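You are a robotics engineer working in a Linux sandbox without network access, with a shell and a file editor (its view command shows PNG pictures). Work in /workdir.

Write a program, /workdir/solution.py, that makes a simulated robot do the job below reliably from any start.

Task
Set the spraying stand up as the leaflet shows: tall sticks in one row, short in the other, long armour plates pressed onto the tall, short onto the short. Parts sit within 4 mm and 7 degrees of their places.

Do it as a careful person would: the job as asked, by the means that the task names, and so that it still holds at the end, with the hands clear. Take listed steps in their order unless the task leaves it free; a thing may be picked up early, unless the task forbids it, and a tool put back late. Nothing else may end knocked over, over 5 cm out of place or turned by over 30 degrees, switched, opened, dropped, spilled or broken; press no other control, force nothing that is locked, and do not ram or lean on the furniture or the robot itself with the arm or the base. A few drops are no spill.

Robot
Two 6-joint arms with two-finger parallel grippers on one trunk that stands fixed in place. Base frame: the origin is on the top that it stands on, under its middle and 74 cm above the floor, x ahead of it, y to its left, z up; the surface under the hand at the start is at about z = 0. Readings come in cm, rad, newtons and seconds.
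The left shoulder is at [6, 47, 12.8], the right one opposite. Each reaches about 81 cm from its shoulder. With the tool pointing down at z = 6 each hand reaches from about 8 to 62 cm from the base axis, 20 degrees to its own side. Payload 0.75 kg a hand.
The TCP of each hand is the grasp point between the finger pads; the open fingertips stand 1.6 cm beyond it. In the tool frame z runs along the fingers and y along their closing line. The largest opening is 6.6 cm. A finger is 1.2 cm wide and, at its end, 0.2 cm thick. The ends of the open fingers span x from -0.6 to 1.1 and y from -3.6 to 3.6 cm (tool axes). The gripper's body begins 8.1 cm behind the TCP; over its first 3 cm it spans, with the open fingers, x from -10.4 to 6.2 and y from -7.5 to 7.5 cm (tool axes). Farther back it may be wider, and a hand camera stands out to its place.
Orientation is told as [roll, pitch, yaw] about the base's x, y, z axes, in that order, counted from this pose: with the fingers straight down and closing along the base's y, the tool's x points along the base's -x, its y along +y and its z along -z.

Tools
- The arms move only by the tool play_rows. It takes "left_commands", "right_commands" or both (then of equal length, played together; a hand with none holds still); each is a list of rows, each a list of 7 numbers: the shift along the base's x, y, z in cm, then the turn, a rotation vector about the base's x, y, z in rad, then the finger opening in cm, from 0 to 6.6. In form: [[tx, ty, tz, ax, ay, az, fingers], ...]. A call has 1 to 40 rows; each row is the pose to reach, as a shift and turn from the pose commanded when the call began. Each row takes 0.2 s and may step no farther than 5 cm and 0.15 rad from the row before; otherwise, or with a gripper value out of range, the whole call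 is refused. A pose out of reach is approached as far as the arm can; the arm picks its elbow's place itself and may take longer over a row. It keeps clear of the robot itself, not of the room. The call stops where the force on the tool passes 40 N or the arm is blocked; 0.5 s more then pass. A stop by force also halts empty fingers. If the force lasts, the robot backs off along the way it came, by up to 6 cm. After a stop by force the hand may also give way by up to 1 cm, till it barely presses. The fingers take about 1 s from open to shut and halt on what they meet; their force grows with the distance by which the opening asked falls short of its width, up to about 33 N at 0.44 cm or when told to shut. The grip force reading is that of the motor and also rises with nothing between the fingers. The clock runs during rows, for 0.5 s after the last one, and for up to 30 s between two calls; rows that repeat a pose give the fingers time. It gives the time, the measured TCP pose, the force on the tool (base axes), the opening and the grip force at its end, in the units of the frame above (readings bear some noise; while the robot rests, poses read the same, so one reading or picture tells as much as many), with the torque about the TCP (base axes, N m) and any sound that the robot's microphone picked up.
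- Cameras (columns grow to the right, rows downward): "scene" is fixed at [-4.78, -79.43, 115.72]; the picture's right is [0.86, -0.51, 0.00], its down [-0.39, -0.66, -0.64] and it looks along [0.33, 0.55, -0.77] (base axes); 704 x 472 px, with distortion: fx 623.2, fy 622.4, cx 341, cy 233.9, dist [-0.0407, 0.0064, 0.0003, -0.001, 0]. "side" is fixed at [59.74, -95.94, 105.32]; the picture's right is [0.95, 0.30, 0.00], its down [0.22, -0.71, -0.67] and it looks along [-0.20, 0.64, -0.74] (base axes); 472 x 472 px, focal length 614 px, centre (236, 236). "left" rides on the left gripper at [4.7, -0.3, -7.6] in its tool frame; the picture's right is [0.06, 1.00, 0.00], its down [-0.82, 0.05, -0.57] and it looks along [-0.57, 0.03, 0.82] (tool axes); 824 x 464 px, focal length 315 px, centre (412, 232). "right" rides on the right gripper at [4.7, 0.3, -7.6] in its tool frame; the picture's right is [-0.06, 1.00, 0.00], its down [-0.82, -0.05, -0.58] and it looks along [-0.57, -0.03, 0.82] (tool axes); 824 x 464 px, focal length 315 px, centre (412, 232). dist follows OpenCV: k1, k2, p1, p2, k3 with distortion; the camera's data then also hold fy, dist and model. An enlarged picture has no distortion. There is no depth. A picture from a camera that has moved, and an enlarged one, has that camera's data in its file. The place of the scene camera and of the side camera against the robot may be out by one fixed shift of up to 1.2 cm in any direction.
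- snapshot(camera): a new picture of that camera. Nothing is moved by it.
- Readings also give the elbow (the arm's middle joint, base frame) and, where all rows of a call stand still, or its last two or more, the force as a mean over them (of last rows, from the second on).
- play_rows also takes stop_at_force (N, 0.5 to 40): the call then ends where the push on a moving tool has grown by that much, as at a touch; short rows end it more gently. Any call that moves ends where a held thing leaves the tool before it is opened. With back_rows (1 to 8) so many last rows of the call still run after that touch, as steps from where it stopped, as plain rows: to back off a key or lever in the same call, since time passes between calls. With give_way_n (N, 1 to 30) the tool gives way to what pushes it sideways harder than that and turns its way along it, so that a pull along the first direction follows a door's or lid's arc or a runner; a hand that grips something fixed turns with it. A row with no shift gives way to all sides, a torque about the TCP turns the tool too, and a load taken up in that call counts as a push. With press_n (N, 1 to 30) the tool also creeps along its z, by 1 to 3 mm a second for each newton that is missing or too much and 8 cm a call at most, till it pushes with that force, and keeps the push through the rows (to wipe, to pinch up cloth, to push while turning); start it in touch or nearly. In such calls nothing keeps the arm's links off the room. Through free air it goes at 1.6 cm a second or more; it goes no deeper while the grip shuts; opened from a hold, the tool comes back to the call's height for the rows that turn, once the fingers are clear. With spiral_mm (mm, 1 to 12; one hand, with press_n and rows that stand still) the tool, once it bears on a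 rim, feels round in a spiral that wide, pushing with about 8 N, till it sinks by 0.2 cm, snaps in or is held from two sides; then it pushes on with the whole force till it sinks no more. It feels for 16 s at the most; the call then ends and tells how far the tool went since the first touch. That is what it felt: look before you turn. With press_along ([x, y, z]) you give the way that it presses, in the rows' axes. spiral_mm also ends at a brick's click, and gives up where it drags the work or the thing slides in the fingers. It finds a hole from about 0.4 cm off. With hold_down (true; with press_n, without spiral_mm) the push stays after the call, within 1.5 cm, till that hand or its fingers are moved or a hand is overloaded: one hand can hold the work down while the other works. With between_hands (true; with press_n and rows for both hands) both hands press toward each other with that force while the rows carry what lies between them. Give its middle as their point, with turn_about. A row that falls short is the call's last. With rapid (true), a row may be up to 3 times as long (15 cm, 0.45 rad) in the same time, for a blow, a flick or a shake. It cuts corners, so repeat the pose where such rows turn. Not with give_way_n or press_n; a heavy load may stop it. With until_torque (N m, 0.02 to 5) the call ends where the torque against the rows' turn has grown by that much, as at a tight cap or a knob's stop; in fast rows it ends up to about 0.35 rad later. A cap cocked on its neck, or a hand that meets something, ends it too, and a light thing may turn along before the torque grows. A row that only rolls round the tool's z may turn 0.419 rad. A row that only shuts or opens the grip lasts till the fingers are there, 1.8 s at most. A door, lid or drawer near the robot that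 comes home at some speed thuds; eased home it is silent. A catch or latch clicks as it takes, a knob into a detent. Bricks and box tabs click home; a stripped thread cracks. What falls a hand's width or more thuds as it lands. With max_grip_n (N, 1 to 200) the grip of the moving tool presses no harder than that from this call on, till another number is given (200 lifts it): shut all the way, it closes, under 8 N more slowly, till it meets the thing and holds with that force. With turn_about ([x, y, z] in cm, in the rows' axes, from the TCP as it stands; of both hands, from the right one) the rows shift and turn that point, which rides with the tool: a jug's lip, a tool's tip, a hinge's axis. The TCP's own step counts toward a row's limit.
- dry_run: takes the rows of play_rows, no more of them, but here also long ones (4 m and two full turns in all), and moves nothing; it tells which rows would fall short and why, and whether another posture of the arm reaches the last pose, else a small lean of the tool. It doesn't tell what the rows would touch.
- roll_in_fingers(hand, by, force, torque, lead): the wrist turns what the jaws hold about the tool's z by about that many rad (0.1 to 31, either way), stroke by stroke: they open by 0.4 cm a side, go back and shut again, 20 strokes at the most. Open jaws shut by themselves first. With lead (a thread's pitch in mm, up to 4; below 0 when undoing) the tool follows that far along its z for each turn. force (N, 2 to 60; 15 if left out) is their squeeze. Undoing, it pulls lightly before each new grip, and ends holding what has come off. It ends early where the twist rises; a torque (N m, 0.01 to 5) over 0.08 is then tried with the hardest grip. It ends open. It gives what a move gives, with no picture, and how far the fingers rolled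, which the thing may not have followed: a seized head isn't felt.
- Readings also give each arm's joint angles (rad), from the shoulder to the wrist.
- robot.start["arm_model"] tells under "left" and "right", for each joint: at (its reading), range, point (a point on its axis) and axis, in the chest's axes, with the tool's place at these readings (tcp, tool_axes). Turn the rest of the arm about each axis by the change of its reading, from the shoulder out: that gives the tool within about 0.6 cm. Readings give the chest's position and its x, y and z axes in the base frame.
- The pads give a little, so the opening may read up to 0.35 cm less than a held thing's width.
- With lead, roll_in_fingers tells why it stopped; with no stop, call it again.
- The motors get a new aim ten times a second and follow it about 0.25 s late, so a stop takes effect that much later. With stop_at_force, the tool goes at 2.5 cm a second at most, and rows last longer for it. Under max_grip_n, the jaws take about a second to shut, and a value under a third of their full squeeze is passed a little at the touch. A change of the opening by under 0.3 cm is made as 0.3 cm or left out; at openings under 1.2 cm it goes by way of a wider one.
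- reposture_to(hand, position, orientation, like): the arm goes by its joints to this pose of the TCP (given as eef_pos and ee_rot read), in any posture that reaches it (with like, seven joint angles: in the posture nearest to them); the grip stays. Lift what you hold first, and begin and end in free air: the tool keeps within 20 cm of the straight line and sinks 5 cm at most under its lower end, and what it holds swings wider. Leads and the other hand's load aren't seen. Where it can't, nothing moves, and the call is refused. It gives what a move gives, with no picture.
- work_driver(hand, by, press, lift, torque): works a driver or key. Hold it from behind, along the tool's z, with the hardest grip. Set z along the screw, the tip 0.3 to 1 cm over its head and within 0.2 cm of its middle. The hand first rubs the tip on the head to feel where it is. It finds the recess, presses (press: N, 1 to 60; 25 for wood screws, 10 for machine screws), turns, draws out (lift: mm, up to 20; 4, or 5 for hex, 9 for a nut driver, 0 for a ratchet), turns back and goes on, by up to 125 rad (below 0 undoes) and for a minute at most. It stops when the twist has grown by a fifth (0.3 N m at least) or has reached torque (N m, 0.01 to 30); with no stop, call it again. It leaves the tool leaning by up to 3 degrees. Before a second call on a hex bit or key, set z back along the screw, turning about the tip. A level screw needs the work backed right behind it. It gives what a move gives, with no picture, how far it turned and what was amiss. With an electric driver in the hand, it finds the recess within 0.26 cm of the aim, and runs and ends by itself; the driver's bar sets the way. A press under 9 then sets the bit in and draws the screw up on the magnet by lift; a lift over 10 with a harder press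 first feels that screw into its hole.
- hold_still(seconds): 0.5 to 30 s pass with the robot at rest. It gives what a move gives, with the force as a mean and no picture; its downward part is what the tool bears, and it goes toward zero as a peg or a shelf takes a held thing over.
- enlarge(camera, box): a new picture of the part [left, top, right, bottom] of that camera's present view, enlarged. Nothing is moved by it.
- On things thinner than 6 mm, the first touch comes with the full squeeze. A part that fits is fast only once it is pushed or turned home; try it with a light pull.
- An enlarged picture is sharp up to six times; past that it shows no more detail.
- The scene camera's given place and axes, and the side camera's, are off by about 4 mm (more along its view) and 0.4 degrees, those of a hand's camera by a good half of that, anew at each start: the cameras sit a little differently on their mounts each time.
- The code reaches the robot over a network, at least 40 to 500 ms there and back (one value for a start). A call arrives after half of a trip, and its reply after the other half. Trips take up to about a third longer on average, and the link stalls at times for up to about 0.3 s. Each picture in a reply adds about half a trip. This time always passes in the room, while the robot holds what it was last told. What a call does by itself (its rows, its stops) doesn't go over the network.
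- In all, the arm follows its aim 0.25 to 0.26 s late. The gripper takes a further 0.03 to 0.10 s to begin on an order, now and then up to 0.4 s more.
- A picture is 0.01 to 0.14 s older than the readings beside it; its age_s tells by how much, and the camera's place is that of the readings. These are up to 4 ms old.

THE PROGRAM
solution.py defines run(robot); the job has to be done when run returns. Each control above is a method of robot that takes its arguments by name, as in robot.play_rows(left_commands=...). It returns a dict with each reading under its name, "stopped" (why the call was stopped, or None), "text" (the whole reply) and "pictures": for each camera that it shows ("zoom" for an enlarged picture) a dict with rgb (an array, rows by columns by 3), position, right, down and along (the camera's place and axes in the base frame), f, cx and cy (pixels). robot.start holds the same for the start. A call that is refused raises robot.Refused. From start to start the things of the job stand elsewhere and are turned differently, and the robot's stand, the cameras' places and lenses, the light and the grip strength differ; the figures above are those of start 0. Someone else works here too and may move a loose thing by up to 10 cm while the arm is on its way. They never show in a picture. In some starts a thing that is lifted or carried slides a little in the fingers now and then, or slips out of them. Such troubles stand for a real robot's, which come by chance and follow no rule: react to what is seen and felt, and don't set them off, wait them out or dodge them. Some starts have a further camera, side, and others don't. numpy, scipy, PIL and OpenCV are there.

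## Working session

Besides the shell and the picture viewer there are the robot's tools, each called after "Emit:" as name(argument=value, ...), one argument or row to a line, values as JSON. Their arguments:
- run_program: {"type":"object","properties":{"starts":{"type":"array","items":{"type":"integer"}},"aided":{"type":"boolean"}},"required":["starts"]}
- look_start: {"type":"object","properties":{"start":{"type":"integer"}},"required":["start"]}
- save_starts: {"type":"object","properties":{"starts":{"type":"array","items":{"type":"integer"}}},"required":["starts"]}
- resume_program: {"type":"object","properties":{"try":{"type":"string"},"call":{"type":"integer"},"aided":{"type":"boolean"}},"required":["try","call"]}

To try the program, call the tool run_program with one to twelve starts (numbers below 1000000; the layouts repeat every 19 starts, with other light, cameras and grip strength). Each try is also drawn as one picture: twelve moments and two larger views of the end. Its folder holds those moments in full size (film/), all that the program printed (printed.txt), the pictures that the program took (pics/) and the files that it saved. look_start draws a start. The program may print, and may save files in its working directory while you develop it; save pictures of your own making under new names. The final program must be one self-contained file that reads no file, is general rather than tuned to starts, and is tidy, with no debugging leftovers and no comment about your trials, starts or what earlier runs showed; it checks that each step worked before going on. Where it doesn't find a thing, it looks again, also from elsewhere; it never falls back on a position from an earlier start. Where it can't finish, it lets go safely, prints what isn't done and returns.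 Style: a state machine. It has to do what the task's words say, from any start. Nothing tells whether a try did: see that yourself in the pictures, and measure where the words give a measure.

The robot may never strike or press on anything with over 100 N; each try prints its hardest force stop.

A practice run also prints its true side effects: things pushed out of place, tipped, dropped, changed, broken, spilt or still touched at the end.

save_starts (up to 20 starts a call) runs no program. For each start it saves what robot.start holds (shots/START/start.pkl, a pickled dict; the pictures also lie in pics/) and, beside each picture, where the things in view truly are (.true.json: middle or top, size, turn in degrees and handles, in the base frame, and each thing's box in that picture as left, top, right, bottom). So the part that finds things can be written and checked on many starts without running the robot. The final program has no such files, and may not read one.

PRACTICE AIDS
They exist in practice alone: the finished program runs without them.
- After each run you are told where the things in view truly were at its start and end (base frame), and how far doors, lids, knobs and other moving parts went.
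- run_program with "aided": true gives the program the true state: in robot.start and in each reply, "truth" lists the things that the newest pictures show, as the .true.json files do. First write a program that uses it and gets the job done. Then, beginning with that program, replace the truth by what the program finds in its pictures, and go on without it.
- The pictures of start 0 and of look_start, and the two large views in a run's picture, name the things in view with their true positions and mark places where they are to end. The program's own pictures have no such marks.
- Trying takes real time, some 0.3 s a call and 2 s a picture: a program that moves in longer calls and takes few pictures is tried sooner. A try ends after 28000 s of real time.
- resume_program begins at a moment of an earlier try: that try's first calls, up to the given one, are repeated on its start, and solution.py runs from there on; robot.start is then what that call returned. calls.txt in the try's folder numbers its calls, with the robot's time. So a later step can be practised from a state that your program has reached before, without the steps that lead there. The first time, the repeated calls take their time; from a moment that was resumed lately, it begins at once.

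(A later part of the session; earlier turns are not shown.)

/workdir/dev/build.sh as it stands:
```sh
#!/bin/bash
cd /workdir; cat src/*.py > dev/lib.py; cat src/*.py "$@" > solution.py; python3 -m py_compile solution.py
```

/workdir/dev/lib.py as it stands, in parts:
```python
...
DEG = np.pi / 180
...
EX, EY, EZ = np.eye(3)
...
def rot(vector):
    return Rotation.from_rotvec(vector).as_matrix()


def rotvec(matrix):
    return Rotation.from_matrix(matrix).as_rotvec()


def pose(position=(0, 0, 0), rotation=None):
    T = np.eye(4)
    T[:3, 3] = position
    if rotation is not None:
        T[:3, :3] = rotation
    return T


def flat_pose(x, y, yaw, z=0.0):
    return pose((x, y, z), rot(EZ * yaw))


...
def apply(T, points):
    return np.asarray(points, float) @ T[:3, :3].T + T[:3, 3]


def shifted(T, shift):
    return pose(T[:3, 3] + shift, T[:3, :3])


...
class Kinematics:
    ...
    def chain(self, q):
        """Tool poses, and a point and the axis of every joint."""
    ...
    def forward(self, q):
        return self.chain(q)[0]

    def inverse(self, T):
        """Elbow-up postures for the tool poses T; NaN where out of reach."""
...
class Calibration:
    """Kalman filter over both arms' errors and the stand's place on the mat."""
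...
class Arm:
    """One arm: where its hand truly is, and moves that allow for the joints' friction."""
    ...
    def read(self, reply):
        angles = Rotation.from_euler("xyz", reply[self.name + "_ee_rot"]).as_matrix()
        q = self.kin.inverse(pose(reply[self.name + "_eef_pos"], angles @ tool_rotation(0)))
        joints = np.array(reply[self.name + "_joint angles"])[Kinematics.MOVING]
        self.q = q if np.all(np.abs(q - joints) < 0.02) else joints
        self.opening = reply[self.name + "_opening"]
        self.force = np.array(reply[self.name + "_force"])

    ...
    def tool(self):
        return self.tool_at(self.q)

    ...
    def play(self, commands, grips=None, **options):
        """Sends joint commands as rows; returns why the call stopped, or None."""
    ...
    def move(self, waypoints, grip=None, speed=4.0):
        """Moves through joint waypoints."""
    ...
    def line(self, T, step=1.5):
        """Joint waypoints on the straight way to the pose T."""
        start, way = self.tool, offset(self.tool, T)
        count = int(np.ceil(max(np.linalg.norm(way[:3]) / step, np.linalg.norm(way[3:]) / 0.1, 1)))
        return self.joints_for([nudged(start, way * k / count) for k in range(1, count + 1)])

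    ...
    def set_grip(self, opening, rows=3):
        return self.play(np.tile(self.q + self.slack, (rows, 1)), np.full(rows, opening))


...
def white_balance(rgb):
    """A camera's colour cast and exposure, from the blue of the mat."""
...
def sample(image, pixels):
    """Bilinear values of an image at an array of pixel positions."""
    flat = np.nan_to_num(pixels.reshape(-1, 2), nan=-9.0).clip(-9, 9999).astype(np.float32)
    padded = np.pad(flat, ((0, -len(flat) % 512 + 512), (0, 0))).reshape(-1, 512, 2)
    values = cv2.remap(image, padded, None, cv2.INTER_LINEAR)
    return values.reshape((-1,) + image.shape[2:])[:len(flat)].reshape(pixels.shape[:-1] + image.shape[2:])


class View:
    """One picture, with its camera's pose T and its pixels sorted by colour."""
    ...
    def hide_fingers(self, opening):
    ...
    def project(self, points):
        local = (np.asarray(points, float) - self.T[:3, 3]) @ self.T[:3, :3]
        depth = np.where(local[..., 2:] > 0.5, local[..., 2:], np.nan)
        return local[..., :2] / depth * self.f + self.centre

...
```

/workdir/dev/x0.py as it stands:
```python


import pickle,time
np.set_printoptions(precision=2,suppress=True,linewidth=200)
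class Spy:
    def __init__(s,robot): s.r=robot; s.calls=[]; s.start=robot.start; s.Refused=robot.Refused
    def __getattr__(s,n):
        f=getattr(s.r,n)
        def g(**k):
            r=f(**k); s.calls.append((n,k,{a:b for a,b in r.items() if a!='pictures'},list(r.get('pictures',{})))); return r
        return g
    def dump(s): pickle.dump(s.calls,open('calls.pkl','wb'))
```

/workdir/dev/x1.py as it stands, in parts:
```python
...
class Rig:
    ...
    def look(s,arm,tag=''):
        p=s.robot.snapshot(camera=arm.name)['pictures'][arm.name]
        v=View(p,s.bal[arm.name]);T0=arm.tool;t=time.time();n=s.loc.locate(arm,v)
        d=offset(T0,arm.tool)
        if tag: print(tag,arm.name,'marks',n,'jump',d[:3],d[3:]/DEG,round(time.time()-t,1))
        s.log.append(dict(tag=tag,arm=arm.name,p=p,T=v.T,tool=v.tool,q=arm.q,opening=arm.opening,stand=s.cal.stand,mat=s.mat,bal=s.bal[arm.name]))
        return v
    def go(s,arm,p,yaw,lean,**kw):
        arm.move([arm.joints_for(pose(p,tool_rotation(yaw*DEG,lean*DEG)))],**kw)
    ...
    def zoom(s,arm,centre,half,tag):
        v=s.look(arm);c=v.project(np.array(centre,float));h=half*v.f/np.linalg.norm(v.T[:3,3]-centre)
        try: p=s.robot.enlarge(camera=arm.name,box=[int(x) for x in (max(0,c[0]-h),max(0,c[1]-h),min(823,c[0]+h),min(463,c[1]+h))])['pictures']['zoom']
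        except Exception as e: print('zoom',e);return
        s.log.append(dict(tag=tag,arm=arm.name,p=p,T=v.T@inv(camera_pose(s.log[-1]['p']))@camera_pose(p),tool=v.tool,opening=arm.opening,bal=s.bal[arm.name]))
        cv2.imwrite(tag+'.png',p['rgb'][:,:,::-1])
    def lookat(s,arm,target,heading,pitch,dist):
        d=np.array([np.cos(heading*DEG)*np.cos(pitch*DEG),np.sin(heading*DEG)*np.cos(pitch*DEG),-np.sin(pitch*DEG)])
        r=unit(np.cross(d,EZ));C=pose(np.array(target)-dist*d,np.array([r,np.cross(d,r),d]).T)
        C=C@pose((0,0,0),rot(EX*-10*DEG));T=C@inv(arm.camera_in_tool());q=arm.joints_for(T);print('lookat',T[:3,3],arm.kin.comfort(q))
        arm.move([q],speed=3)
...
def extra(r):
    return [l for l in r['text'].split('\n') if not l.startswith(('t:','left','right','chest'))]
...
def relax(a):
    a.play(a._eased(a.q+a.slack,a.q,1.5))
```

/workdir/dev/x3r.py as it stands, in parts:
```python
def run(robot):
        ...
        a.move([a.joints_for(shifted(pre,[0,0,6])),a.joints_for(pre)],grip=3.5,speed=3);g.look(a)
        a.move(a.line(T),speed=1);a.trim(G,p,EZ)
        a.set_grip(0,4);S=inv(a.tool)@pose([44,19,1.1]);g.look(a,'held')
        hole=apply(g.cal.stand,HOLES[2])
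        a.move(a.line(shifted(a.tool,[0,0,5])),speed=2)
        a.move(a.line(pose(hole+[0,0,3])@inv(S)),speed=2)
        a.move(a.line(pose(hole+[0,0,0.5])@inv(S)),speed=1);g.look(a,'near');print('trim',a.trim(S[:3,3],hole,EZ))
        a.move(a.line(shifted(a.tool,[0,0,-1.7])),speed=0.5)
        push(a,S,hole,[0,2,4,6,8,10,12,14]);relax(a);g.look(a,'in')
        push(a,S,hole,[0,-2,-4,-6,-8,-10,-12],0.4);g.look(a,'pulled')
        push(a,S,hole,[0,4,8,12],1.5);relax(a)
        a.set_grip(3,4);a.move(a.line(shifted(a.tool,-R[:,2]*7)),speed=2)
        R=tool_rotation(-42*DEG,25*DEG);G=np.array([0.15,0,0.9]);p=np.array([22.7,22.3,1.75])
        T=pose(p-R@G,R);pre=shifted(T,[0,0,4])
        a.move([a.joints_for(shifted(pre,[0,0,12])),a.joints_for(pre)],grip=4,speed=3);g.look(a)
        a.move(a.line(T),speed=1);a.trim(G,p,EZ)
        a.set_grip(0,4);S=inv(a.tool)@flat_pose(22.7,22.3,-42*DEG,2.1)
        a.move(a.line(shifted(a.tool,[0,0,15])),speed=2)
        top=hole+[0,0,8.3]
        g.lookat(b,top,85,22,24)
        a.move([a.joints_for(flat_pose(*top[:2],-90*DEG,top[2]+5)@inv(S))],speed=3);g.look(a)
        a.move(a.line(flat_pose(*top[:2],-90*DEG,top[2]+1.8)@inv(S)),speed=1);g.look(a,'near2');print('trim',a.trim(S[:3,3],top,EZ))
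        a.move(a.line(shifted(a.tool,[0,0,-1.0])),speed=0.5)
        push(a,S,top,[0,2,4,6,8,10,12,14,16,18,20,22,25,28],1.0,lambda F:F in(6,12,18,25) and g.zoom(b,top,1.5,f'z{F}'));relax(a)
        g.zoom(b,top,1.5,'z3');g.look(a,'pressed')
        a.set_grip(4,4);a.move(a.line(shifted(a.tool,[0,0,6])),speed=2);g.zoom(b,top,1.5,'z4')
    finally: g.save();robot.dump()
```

```bash
cd /workdir; python3 - <<'E'
import cv2,numpy as np,sys,pickle
L=pickle.load(open(f'runs/011_start3/log.pkl','rb'));Z={e['tag']:e['p']['rgb'] for e in L}
ims=[Z[t][:,180:644] for t in 'z6 z12 z18 z25 z3 z4'.split()]
im=np.vstack([np.hstack(ims[i:i+3]) for i in range(0,len(ims),3)])
cv2.imwrite('v/z.png',(255*(im[:,:,::-1]/255)**0.8).astype(np.uint8))
E
```

```text
(no output)
```

View /workdir/v/z.png

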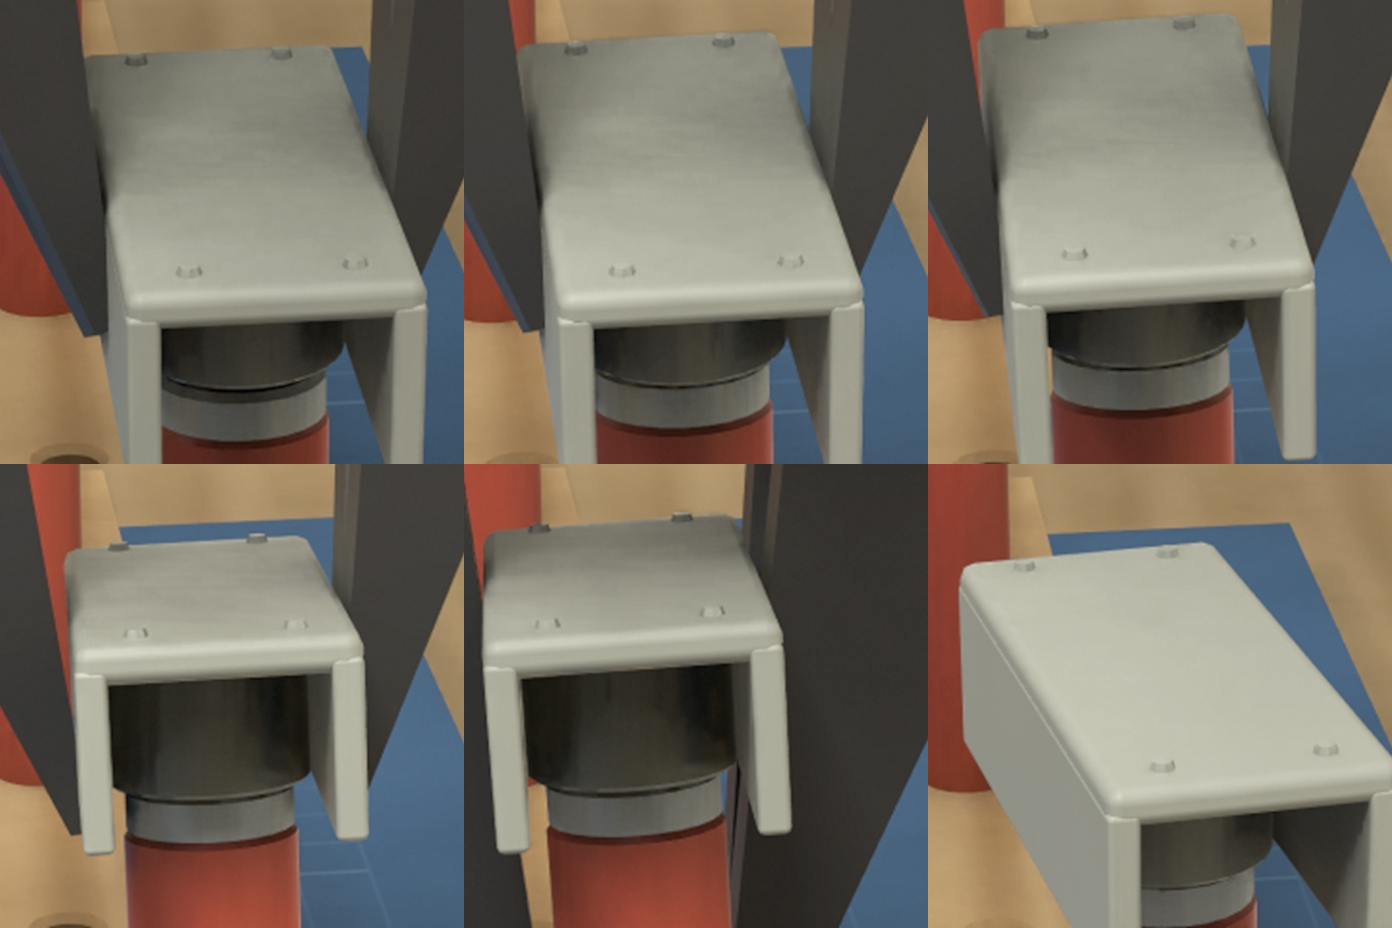

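```bash
cd /workdir; cat > dev/a19.py <<'E'
import pickle,numpy as np,sys,cv2
sys.path.insert(0,'dev')
from lib import *
np.set_printoptions(precision=2,suppress=True,linewidth=200)
st=pickle.load(open(f'shots/3/start.pkl','rb'));cal=Calibration(('left','right'),np.zeros(3))
class R: start=st
a=Arm(R,'left',cal);kin=a.kin
for run,sel in(('011',lambda k:len(k)==3),('010',lambda k:len(k)==2)):
  C=pickle.load(open(f'runs/{run}_start3/calls.pkl','rb'));O=None;prev=None
  for i,(n,k,r,_) in enumerate(C):
    if n!='play_rows' or 'left_commands' not in k: continue
    rows=np.array(k['left_commands'])
    if i>60 and sel(rows) and rows[0,6]==0 and r['left_opening']>1.5 and abs(r['left_eef_pos'][2]-12.5)<1.5:
        if O is None: O=prev;print(run,i)
        O=pose(O[:3,3]+rows[-1,:3],rot(rows[-1,3:6])@O[:3,:3]);a.read(r);c=kin.inverse(O)
        T,P,A=kin.chain(a.q);F=np.array(r['left_force']);M=np.array(r['left_ft_torque'])
        tau=np.sum(A*(np.cross(T[:3,3]-P,F)/100+M),1)
        print((c-a.q)*1000,-tau,F,M)
    a.read(r);prev=kin.forward(a.q)
E
python3 dev/a19.py
```

```text
011 81
[-2.12 -7.28 -7.34  0.71 -6.7   2.65] [ 0.25 -1.34 -1.45  0.29 -0.68  0.03] [-1.6  2.6 -2.3] [ 0.    0.   -0.03]
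[-3.37  0.08 -1.24 -3.79 -0.98 -1.11] [ 0.65  0.68  0.13  0.05 -0.07 -0.05] [-0.4  2.   0.9] [-0.19 -0.05  0.07]
[ -4.91   5.97  11.08  -7.69 -10.55  -0.61] [-0.4   2.72  1.77 -0.56  0.25 -0.06] [ 0.  -1.   4.9] [-0.03  0.19 -0.02]
[ -4.67  10.58  14.87 -12.87  -2.48   1.29] [ 0.09  5.72  3.75 -0.7   0.92 -0.03] [ 0.4 -0.4  9.3] [-0.35 -0.11  0.07]
[ -5.88  18.86  15.74 -20.24   1.97   0.15] [ 0.02  7.58  6.08 -1.07  1.91 -0.06] [ 4.6 -5.2 13.2] [-0.09  0.22 -0.03]
[ -7.2   24.48  19.47 -20.61  -2.     3.86] [-0.07  8.7   6.17 -1.09  1.52 -0.03] [ 2.5 -3.  15. ] [-0.16  0.13 -0.03]
[ -9.46  32.97  17.81 -25.7    5.03   1.33] [-0.14 10.06  7.13 -1.28  1.78 -0.06] [ 2.7 -3.5 17.3] [-0.22  0.15  0.  ]
[-11.18  38.95  22.91 -25.35  -2.12   1.37] [-0.58  9.83  4.88 -1.13  0.03 -0.05] [-4.8  3.8 16.5] [-0.41 -0.09  0.08]
[-12.49  42.41  27.4  -32.33  -0.14   2.18] [-0.71 13.37 10.26 -1.85  2.96 -0.1 ] [ 5.6 -8.3 23.3] [-0.16  0.28 -0.01]
[-15.15  47.22  30.65 -34.28   2.95   1.87] [-1.11 14.13 10.23 -1.97  2.62 -0.11] [ 3.4 -6.9 24.5] [-0.23  0.23  0.02]
[-16.37  53.08  31.59 -36.14   2.75   3.36] [-1.38 14.    7.44 -1.76  0.38 -0.09] [-5.8  2.8 23.8] [-0.48 -0.02  0.08]
[-18.19  58.75  31.8  -37.19   5.78   1.24] [-0.86 18.44 13.78 -2.27  3.72 -0.16] [  6.7 -10.   32.3] [-0.15  0.39  0.02]
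[-18.89  67.49  33.9  -38.32   8.32   1.64] [-1.2  19.89 13.83 -2.27  3.19 -0.16] [ 3.4 -7.2 34.6] [-0.25  0.23  0.07]
010 66
[ 0.84  1.14 -2.02  2.31 -2.48  0.04] [0.32 0.01 1.35 0.01 1.12 0.01] [ 4.9 -4.7  0.4] [ 0.19  0.09 -0.05]
[ 2.22  0.48 -2.84  4.25 -1.12  0.54] [ 0.72  0.53  2.5  -0.01  1.89  0.04] [ 8.1 -7.2  1.4] [ 0.21  0.13 -0.1 ]
[ 1.08  2.53 -6.03  5.09  1.55 -0.53] [ 0.46  0.47  2.7  -0.13  2.13  0.01] [ 8.4 -8.4  1.2] [ 0.17  0.09 -0.05]
[ 0.85  3.03 -0.3   6.65 -3.46 -3.22] [0.63 0.45 1.87 0.05 1.37 0.03] [ 6.1 -5.2  1.2] [ 0.21  0.1  -0.08]
[-1.01  5.85 -4.9   6.57  1.63 -4.45] [0.88 0.71 2.74 0.01 2.01 0.01] [ 8.6 -7.5  1.7] [ 0.24  0.13 -0.07]
[-1.5   7.05 -4.7   5.93 -0.79 -6.01] [ 1.05 -0.06  2.25  0.12  1.93  0.01] [ 8.7 -7.2  0.3] [ 0.21  0.13 -0.07]
[-1.6  10.11 -5.4   6.88  1.09 -6.38] [ 0.03  0.71  2.36 -0.24  1.6  -0.01] [ 6.4 -7.2  1.7] [ 0.24  0.17 -0.07]
[-1.28 11.45 -5.13  7.04 -0.51 -6.67] [ 0.17  0.64  2.28 -0.15  1.57  0.02] [ 6.4 -6.8  1.5] [ 0.24  0.13 -0.08]
[ -1.44  16.28 -10.34   2.84   6.5   -5.25] [ 0.7   2.86  3.96 -0.23  2.04  0.  ] [ 8.  -7.3  5.4] [ 0.31  0.15 -0.07]
[-1.42 18.6  -6.09  3.63  1.84 -5.8 ] [ 0.57  1.7   2.52 -0.12  1.34 -0.02] [ 5.5 -4.8  3.3] [ 0.22  0.13 -0.04]
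[-1.85 19.12  0.72  3.99  0.67 -8.72] [ 0.48  2.79  3.37 -0.27  1.54  0.01] [ 6.1 -5.6  5.3] [ 0.28  0.19 -0.1 ]
[-1.6  24.81 -2.15  1.22  2.93 -3.02] [ 1.11  3.94  3.86 -0.21  1.48 -0.01] [ 6.1 -4.   7.3] [ 0.27  0.21 -0.08]
[-2.3  27.23 -0.95 -0.49  4.98 -6.03] [ 0.59  5.32  4.85 -0.52  1.68 -0.  ] [ 5.9 -5.1  9.7] [ 0.29  0.23 -0.1 ]
[-2.29 28.92  3.76  0.08  1.74 -8.31] [ 0.33  5.28  4.39 -0.57  1.31 -0.04] [ 4.2 -3.9  9.6] [ 0.26  0.23 -0.06]
[-1.09 31.24  6.46 -3.12 -0.92 -5.76] [ 0.33  4.87  3.92 -0.52  1.05 -0.06] [ 3.6 -3.2  9. ] [ 0.3   0.28 -0.06]
```

```bash
cd /workdir; cat >> dev/x1.py <<'E'
KP=np.array([90,280,340,60,220,50])
def push(a,S,goal,forces,lim=0.8,cb=None):
    q0=a.q.copy();p0=(a.tool@S)[:3,3];fix=np.zeros(3)
    T,P,A=a.kin.chain(q0);Jv=np.cross(A,apply(T,S[:3,3])-P)
    for F in forces:
        tau=Jv@(-EZ*F)/100;d=(a.tool@S)[:3,3]-p0;fix=fix-0.5*d*[1,1,0]
        qb=a.kin.inverse(shifted(T,fix+[0,0,d[2]]))
        c=qb+tau/KP+np.tanh(tau/KP/a.FRICTION)*a.FRICTION
        c0=a.q+a.slack;st=a.play(np.array([(c+c0)/2,c,c]))
        print(F,(a.tool@S)[:3,3]-goal,rotvec(a.kin.forward(a.q)[:3,:3]@T[:3,:3].T)/DEG,a.force,extra(a.reply))
        if cb: cb(F)
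        if st or abs((a.tool@S)[2,3]-p0[2])>lim or extra(a.reply): return True
E
python3 - <<'E'
s=open('dev/x3r.py').read()
i=s.index("        push(a,S,hole,[0,2,4");j=s.index("        a.set_grip(3,4)")
s=s[:i]+"        push(a,S,hole,[3,6]);relax(a)\n"+s[j:]
s=s.replace("g.lookat(b,top,85,22,24)","g.go(b,top+[0,-10,2],90,45)")
i=s.index("        push(a,S,top,");j=s.index("        a.set_grip(4,4)")
s=s[:i]+"""        for k,F in enumerate((7,11,15,19,23)):
            done=push(a,S,top,[3,F/2+1,F-2,F,F],1.0);relax(a);g.zoom(b,top,1.8,f'za{k}')
            T=a.tool;a.move(a.line(shifted(T,[0,0,0.6])),speed=0.5);print('lift',(a.tool@S)[:3,3]-top,a.force,extra(a.reply));g.zoom(b,top,1.8,f'zb{k}')
            a.move(a.line(shifted(T,[0,0,0.1])),speed=0.5)
            if done: break
"""+s[j:]
open('dev/x3r.py','w').write(s)
E
sed -i "s/        if tag: print(tag,arm.name,'marks'/        if n<60: print(tag,arm.name,'marks'/" dev/x1.py
dev/build.sh dev/x0.py dev/x1.py dev/x3r.py
```

```text
(no output)
```

Emit:
run_program(
  starts=[3],
)

```text
start 3: the program ran to its end; ended at 188 s after 105 calls; force stops 0; side effects: none; picture: runs/012_start3/film.png
truly, at the start (base frame, cm): tall painting stick middle [44.0, 19.0, 6.1], turned -90.0 degrees; tall painting stick middle [44.0, 24.0, 6.1], turned -90.0 degrees; tall painting stick middle [44.0, 29.0, 6.1], turned -90.0 degrees; tall painting stick middle [44.0, 34.0, 6.1], turned -90.0 degrees; short painting stick middle [44.0, -19.0, 4.6], turned -90.0 degrees; short painting stick middle [44.0, -24.0, 4.6], turned -90.0 degrees; short painting stick middle [44.0, -29.0, 4.6], turned -90.0 degrees; short painting stick middle [44.0, -34.0, 4.6], turned -90.0 degrees; long bent armour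 plate middle [48.3, 16.0, 1.5], turned 71.0 degrees; long bent armour plate middle [31.6, 37.7, 1.5], turned 63.0 degrees; long bent armour plate middle [22.7, 22.3, 1.5], turned 138.0 degrees; long bent armour plate middle [27.0, 1.4, 1.5], turned 35.0 degrees; short bent armour plate middle [44.5, -14.8, 1.5], turned -143.0 degrees; short bent armour plate middle [51.5, -30.3, 1.0], turned -89.0 degrees; short bent armour plate middle [26.1, 8.8, 1.5], turned 76.0 degrees; short bent armour plate middle [24.0, -25.1, 1.5], turned -17.0 degrees
truly, at the end (base frame, cm): tall painting stick middle [44.1, 2.8, 6.5], turned -35.0 degrees; tall painting stick middle [44.0, 24.0, 6.1], turned -90.0 degrees; tall painting stick middle [44.0, 29.0, 6.1], turned -90.0 degrees; tall painting stick middle [44.0, 34.0, 6.1], turned -90.0 degrees; short painting stick middle [44.0, -19.0, 4.6], turned -90.0 degrees; short painting stick middle [44.0, -24.0, 4.6], turned -90.0 degrees; short painting stick middle [44.0, -29.0, 4.6], turned -90.0 degrees; short painting stick middle [44.0, -34.0, 4.6], turned -90.0 degrees; long bent armour plate middle [48.3, 16.0, 1.5], turned 71.0 degrees; long bent armour plate middle [31.6, 37.7, 1.5], turned 63.0 degrees; long bent armour plate middle [44.1, 2.8, 11.2], turned 90.0 degrees; long bent armour plate middle [27.0, 1.4, 1.5], turned 35.0 degrees; short bent armour plate middle [44.5, -14.8, 1.5], turned -143.0 degrees; short bent armour plate middle [51.5, -30.3, 1.0], turned -90.0 degrees; short bent armour plate middle [26.1, 8.8, 1.5], turned 76.0 degrees; short bent armour plate middle [24.0, -25.1, 1.5], turned -17.0 degrees
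stand [6.03 0.1  0.  ]
trim 0.058278292127232366
3 [ 0.01  0.09 -1.32] [ 0.09  0.07 -0.  ] [ 2.3 -2.7  3.1] []
6 [-0.06  0.17 -1.59] [ 0.41  0.32 -0.  ] [0.8 0.3 7.9] []
trim 0.08240170979934076
3 [-0.24 -0.01  0.53] [ 0.   -0.   -0.17] [-2.9  2.7  3.5] []
4.5 [-0.26  0.02  0.52] [ 0.28 -0.12 -0.24] [ 0.9 -1.3  6.5] []
5 [-0.25  0.02  0.52] [ 0.28 -0.12 -0.24] [-1.6  2.3  3.3] []
7 [-0.26 -0.02  0.51] [ 0.28 -0.12 -0.24] [-2.8  2.4  7.1] []
7 [-0.26 -0.02  0.51] [ 0.17 -0.01 -0.29] [-1.8  2.2  6.7] []
lift [-0.   -0.19  2.1 ] [-3.9  3.8 -2.3] []
3 [-0.3   0.    0.51] [ 0.06  0.1  -0.05] [-5.6  4.8  2.1] []
6.5 [-0.29 -0.03  0.49] [ 0.11 -0.11  0.05] [-4.2  3.7  6.6] []
9 [-0.27 -0.06  0.47] [-0.01 -0.21  0.1 ] [ 1.4 -0.1 12.2] []
11 [-0.33  0.01  0.46] [-0.12 -0.2   0.1 ] [ 5.6 -6.1 18.5] []
11 [-0.34  0.01  0.46] [-0.12 -0.2   0.1 ] [ 5.7 -4.8 17.2] []
lift [-0.34  0.01  1.23] [ 4.1 -2.   0.1] []
3 [-0.35 -0.01  0.49] [-0.12 -0.2  -0.36] [ 7.9 -6.5 10. ] []
8.5 [-0.36 -0.    0.48] [-0.12 -0.2  -0.24] [ 2.2 -2.4 12.7] []
13 [-0.35 -0.01  0.44] [-0.   -0.1  -0.07] [ 0.3 -0.3 16.1] []
15 [-0.37 -0.    0.37] [-0.01 -0.16 -0.33] [ 3.1 -2.9 19.3] ['heard: snap']
lift [-0.4   0.    0.73] [-0.6 -0.5 -3.6] []
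```

```bash
cd /workdir; python3 - <<'E'
import cv2,numpy as np,sys,pickle
L=pickle.load(open(f'runs/012_start3/log.pkl','rb'));Z={e['tag']:e['p']['rgb'] for e in L}
ims=[Z[t][:,180:644] for t in 'za0 za1 za2 zb0 zb1 zb2'.split()]
im=np.vstack([np.hstack(ims[i:i+3]) for i in range(0,len(ims),3)])
cv2.imwrite('v/z.png',(255*(im[:,:,::-1]/255)**0.8).astype(np.uint8))
E
```

```text
(no output)
```

View /workdir/v/z.png

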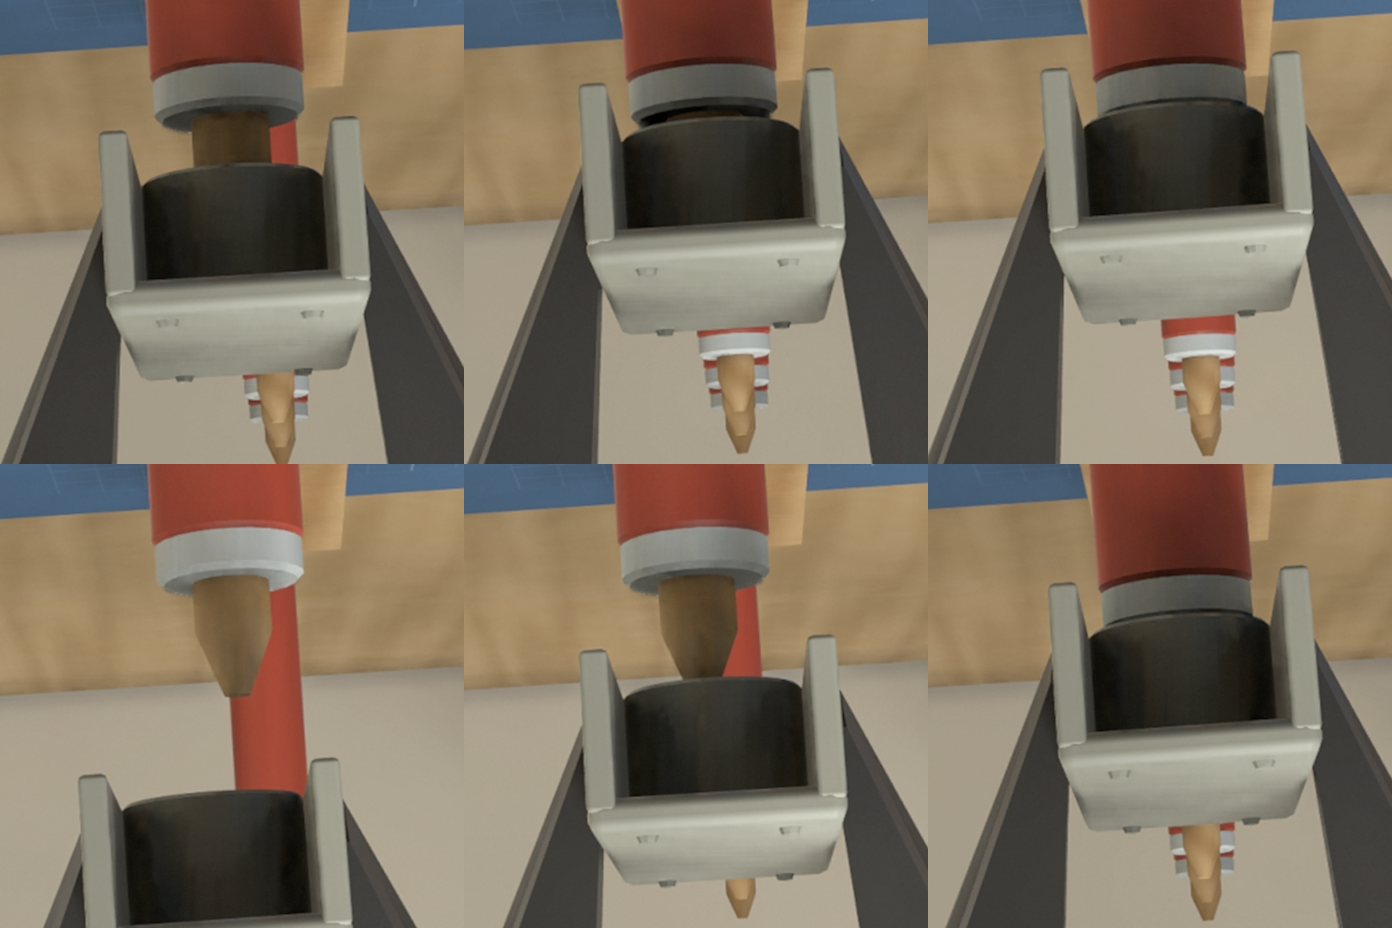

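```bash
cd /workdir; cat > dev/lv.py <<'E'
import pickle,numpy as np,sys,cv2,json,time
sys.path.insert(0,'/workdir/dev')
from lib import *
np.set_printoptions(precision=2,suppress=True,linewidth=200)
def mkview(e):
    v=View(e['p'],e['bal']);v.T=e['T'];v.tool=e['tool'];v.raw=e['p']['rgb'];v.tag=e.get('tag','');v.e=e
    if e['p']['f']<400: v.hide_fingers(e['opening'])
    return v
def load(run): return pickle.load(open(f'/workdir/runs/{run}/log.pkl','rb'))
def sheet(ims,n=2,scale=1,name='z'):
    ims=list(ims)
    while len(ims)%n: ims.append(ims[0]*0)
    im=np.vstack([np.hstack(ims[i:i+n]) for i in range(0,len(ims),n)])
    if scale!=1: im=cv2.resize(im,None,fx=scale,fy=scale,interpolation=cv2.INTER_AREA)
    cv2.imwrite(f'/workdir/v/{name}.png',im[:,:,::-1])
def drawbox(im,v,T,half,col=(0,255,0),k=1,o=(0,0)):
    import itertools
    C=np.array(list(itertools.product((-1,1),repeat=3)))
    for i in range(8):
        for j in range(i):
            if np.abs(C[i]-C[j]).sum()==2:
                p=(v.project(apply(T,np.linspace(C[i],C[j],12)*half))-o+0.5)*k-0.5;p=p[np.isfinite(p).all(1)&(np.abs(p)<5000).all(1)]
                if len(p)>1: cv2.polylines(im,[(p*16).astype(np.int32)],False,col,1,cv2.LINE_AA,4)
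E
cat > dev/a20.py <<'E'
from lv import *
L=load('012_start3');V=[mkview(e) for e in L[:16]];m=L[0]['mat'];ims=[]
for i in (1,3,4,7,9,10,12,13):
    v=V[i];im=v.raw.copy()
    sl=55*DEG;E=flat_pose(m[0,3]+19.3,0,0)@pose((0,0,0),rot(-EY*sl))@pose((13.5,0,0))
    drawbox(im,v,E,np.array([13.5,21,0]))
    for s in(-1,1): drawbox(im,v,pose((44,s*26.5,1.75)),np.array([1.8,10.5,0.95]),(255,0,255))
    S=L[15]['stand'];drawbox(im,v,S@pose((0,0,2.05)),np.array([5.8,11.3,1.25]),(255,255,0))
    ims.append(im)
sheet(ims)
E
cd dev; python3 a20.py
```

```text
(no output)
```

View /workdir/v/z.png

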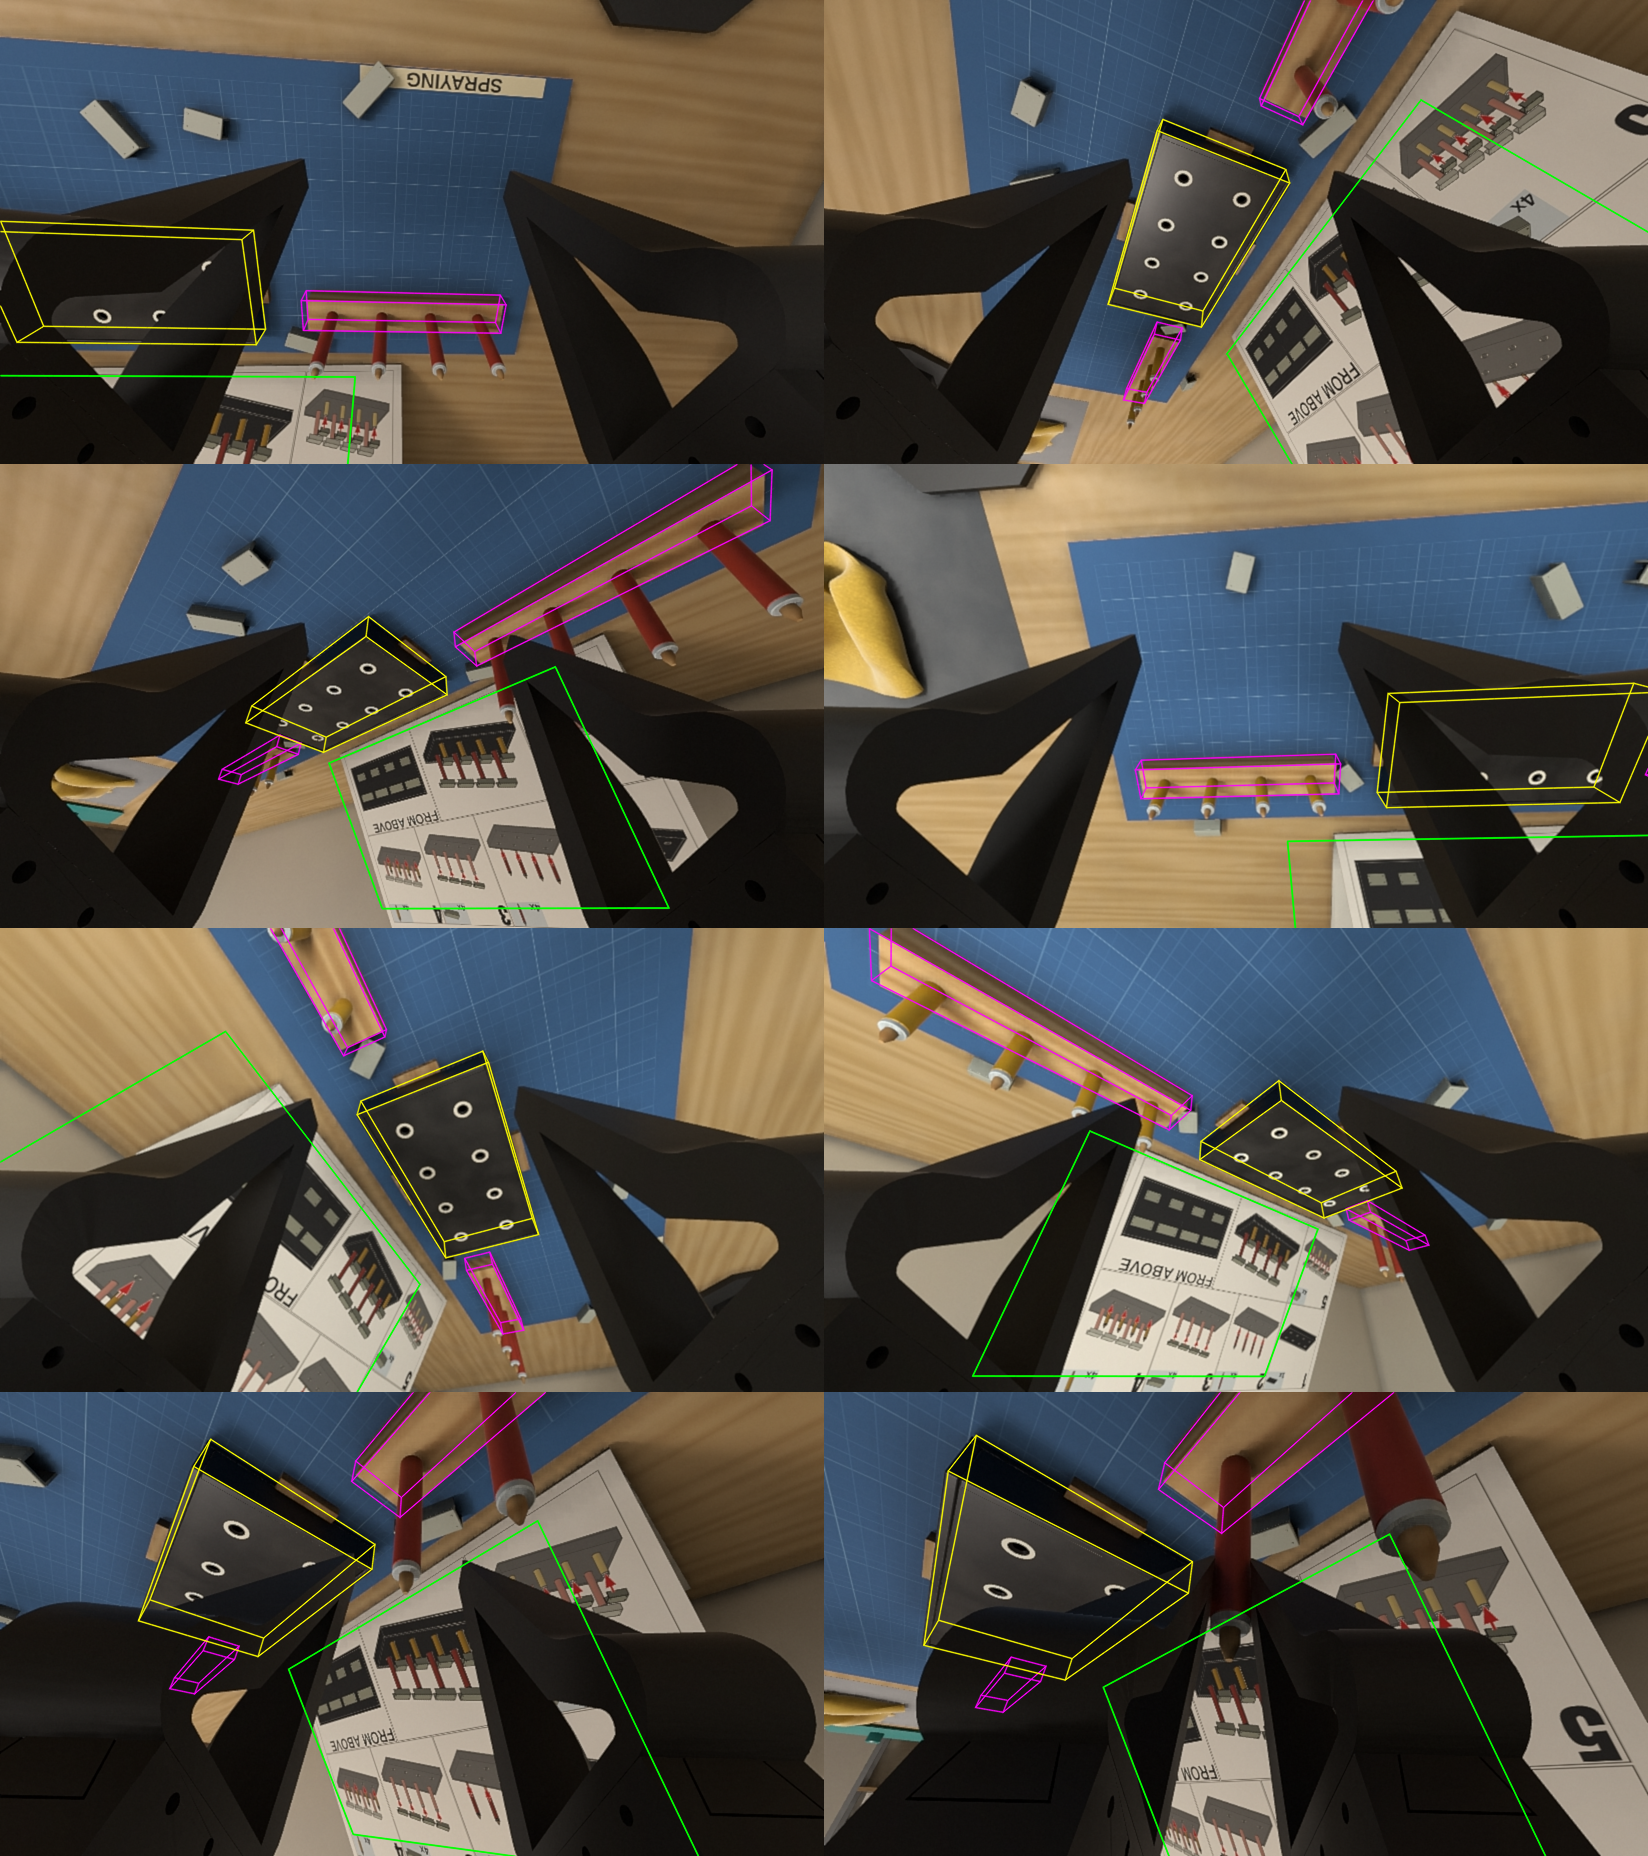

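```bash
cd /workdir/dev; cat > a21.py <<'E'
from lv import *
L=load('012_start3');V=[mkview(e) for e in L[:16]];m=L[0]['mat']
obs=[(1,1,0,(401,365)),(3,1,0,(632,12)),(3,-1,0,(408,340)),(4,-1,0,(343,293)),(4,-1,1,(385,441)),(7,-1,0,(511,370)),(10,1,0,(523,308)),(10,1,1,(466,457)),(12,1,0,(600,78))]
def fr(p): return flat_pose(*p[:3],p[6])@pose((0,0,0),rot(-EY*p[3]))
def f(p): return np.concatenate([V[i].project(apply(fr(p),[t*p[4],s*p[5],0]))-u for i,s,t,u in obs])
r=least_squares(f,[54,5,0,1,29,21,0]);print(r.x,r.x[2:4]/DEG,r.fun)
ims=[]
for s in range(19):
    st=pickle.load(open(f'../shots/{s}/start.pkl','rb'));p=st['pictures']['scene'];v=View(p,white_balance(p['rgb']))
    xs=np.arange(85,20,-1/4);ys=np.arange(50,-55,-1/4);P=np.stack([*np.meshgrid(xs,ys,indexing='ij'),np.zeros((len(xs),len(ys)))],-1)
    ims.append(sample(v.rgb,v.project(P)).astype(np.uint8))
sheet(ims,4)
E
python3 a21.py
```

```text
[52.52  5.19  0.01  0.97 25.86 20.83  1.15] [ 0.39 55.62] [-4.47  4.21  0.41  8.99 -4.19 -0.73 -6.19  0.56  7.42  5.74 -0.18  0.33 -2.3   1.77  7.35 -6.75  3.81 -6.94]
```

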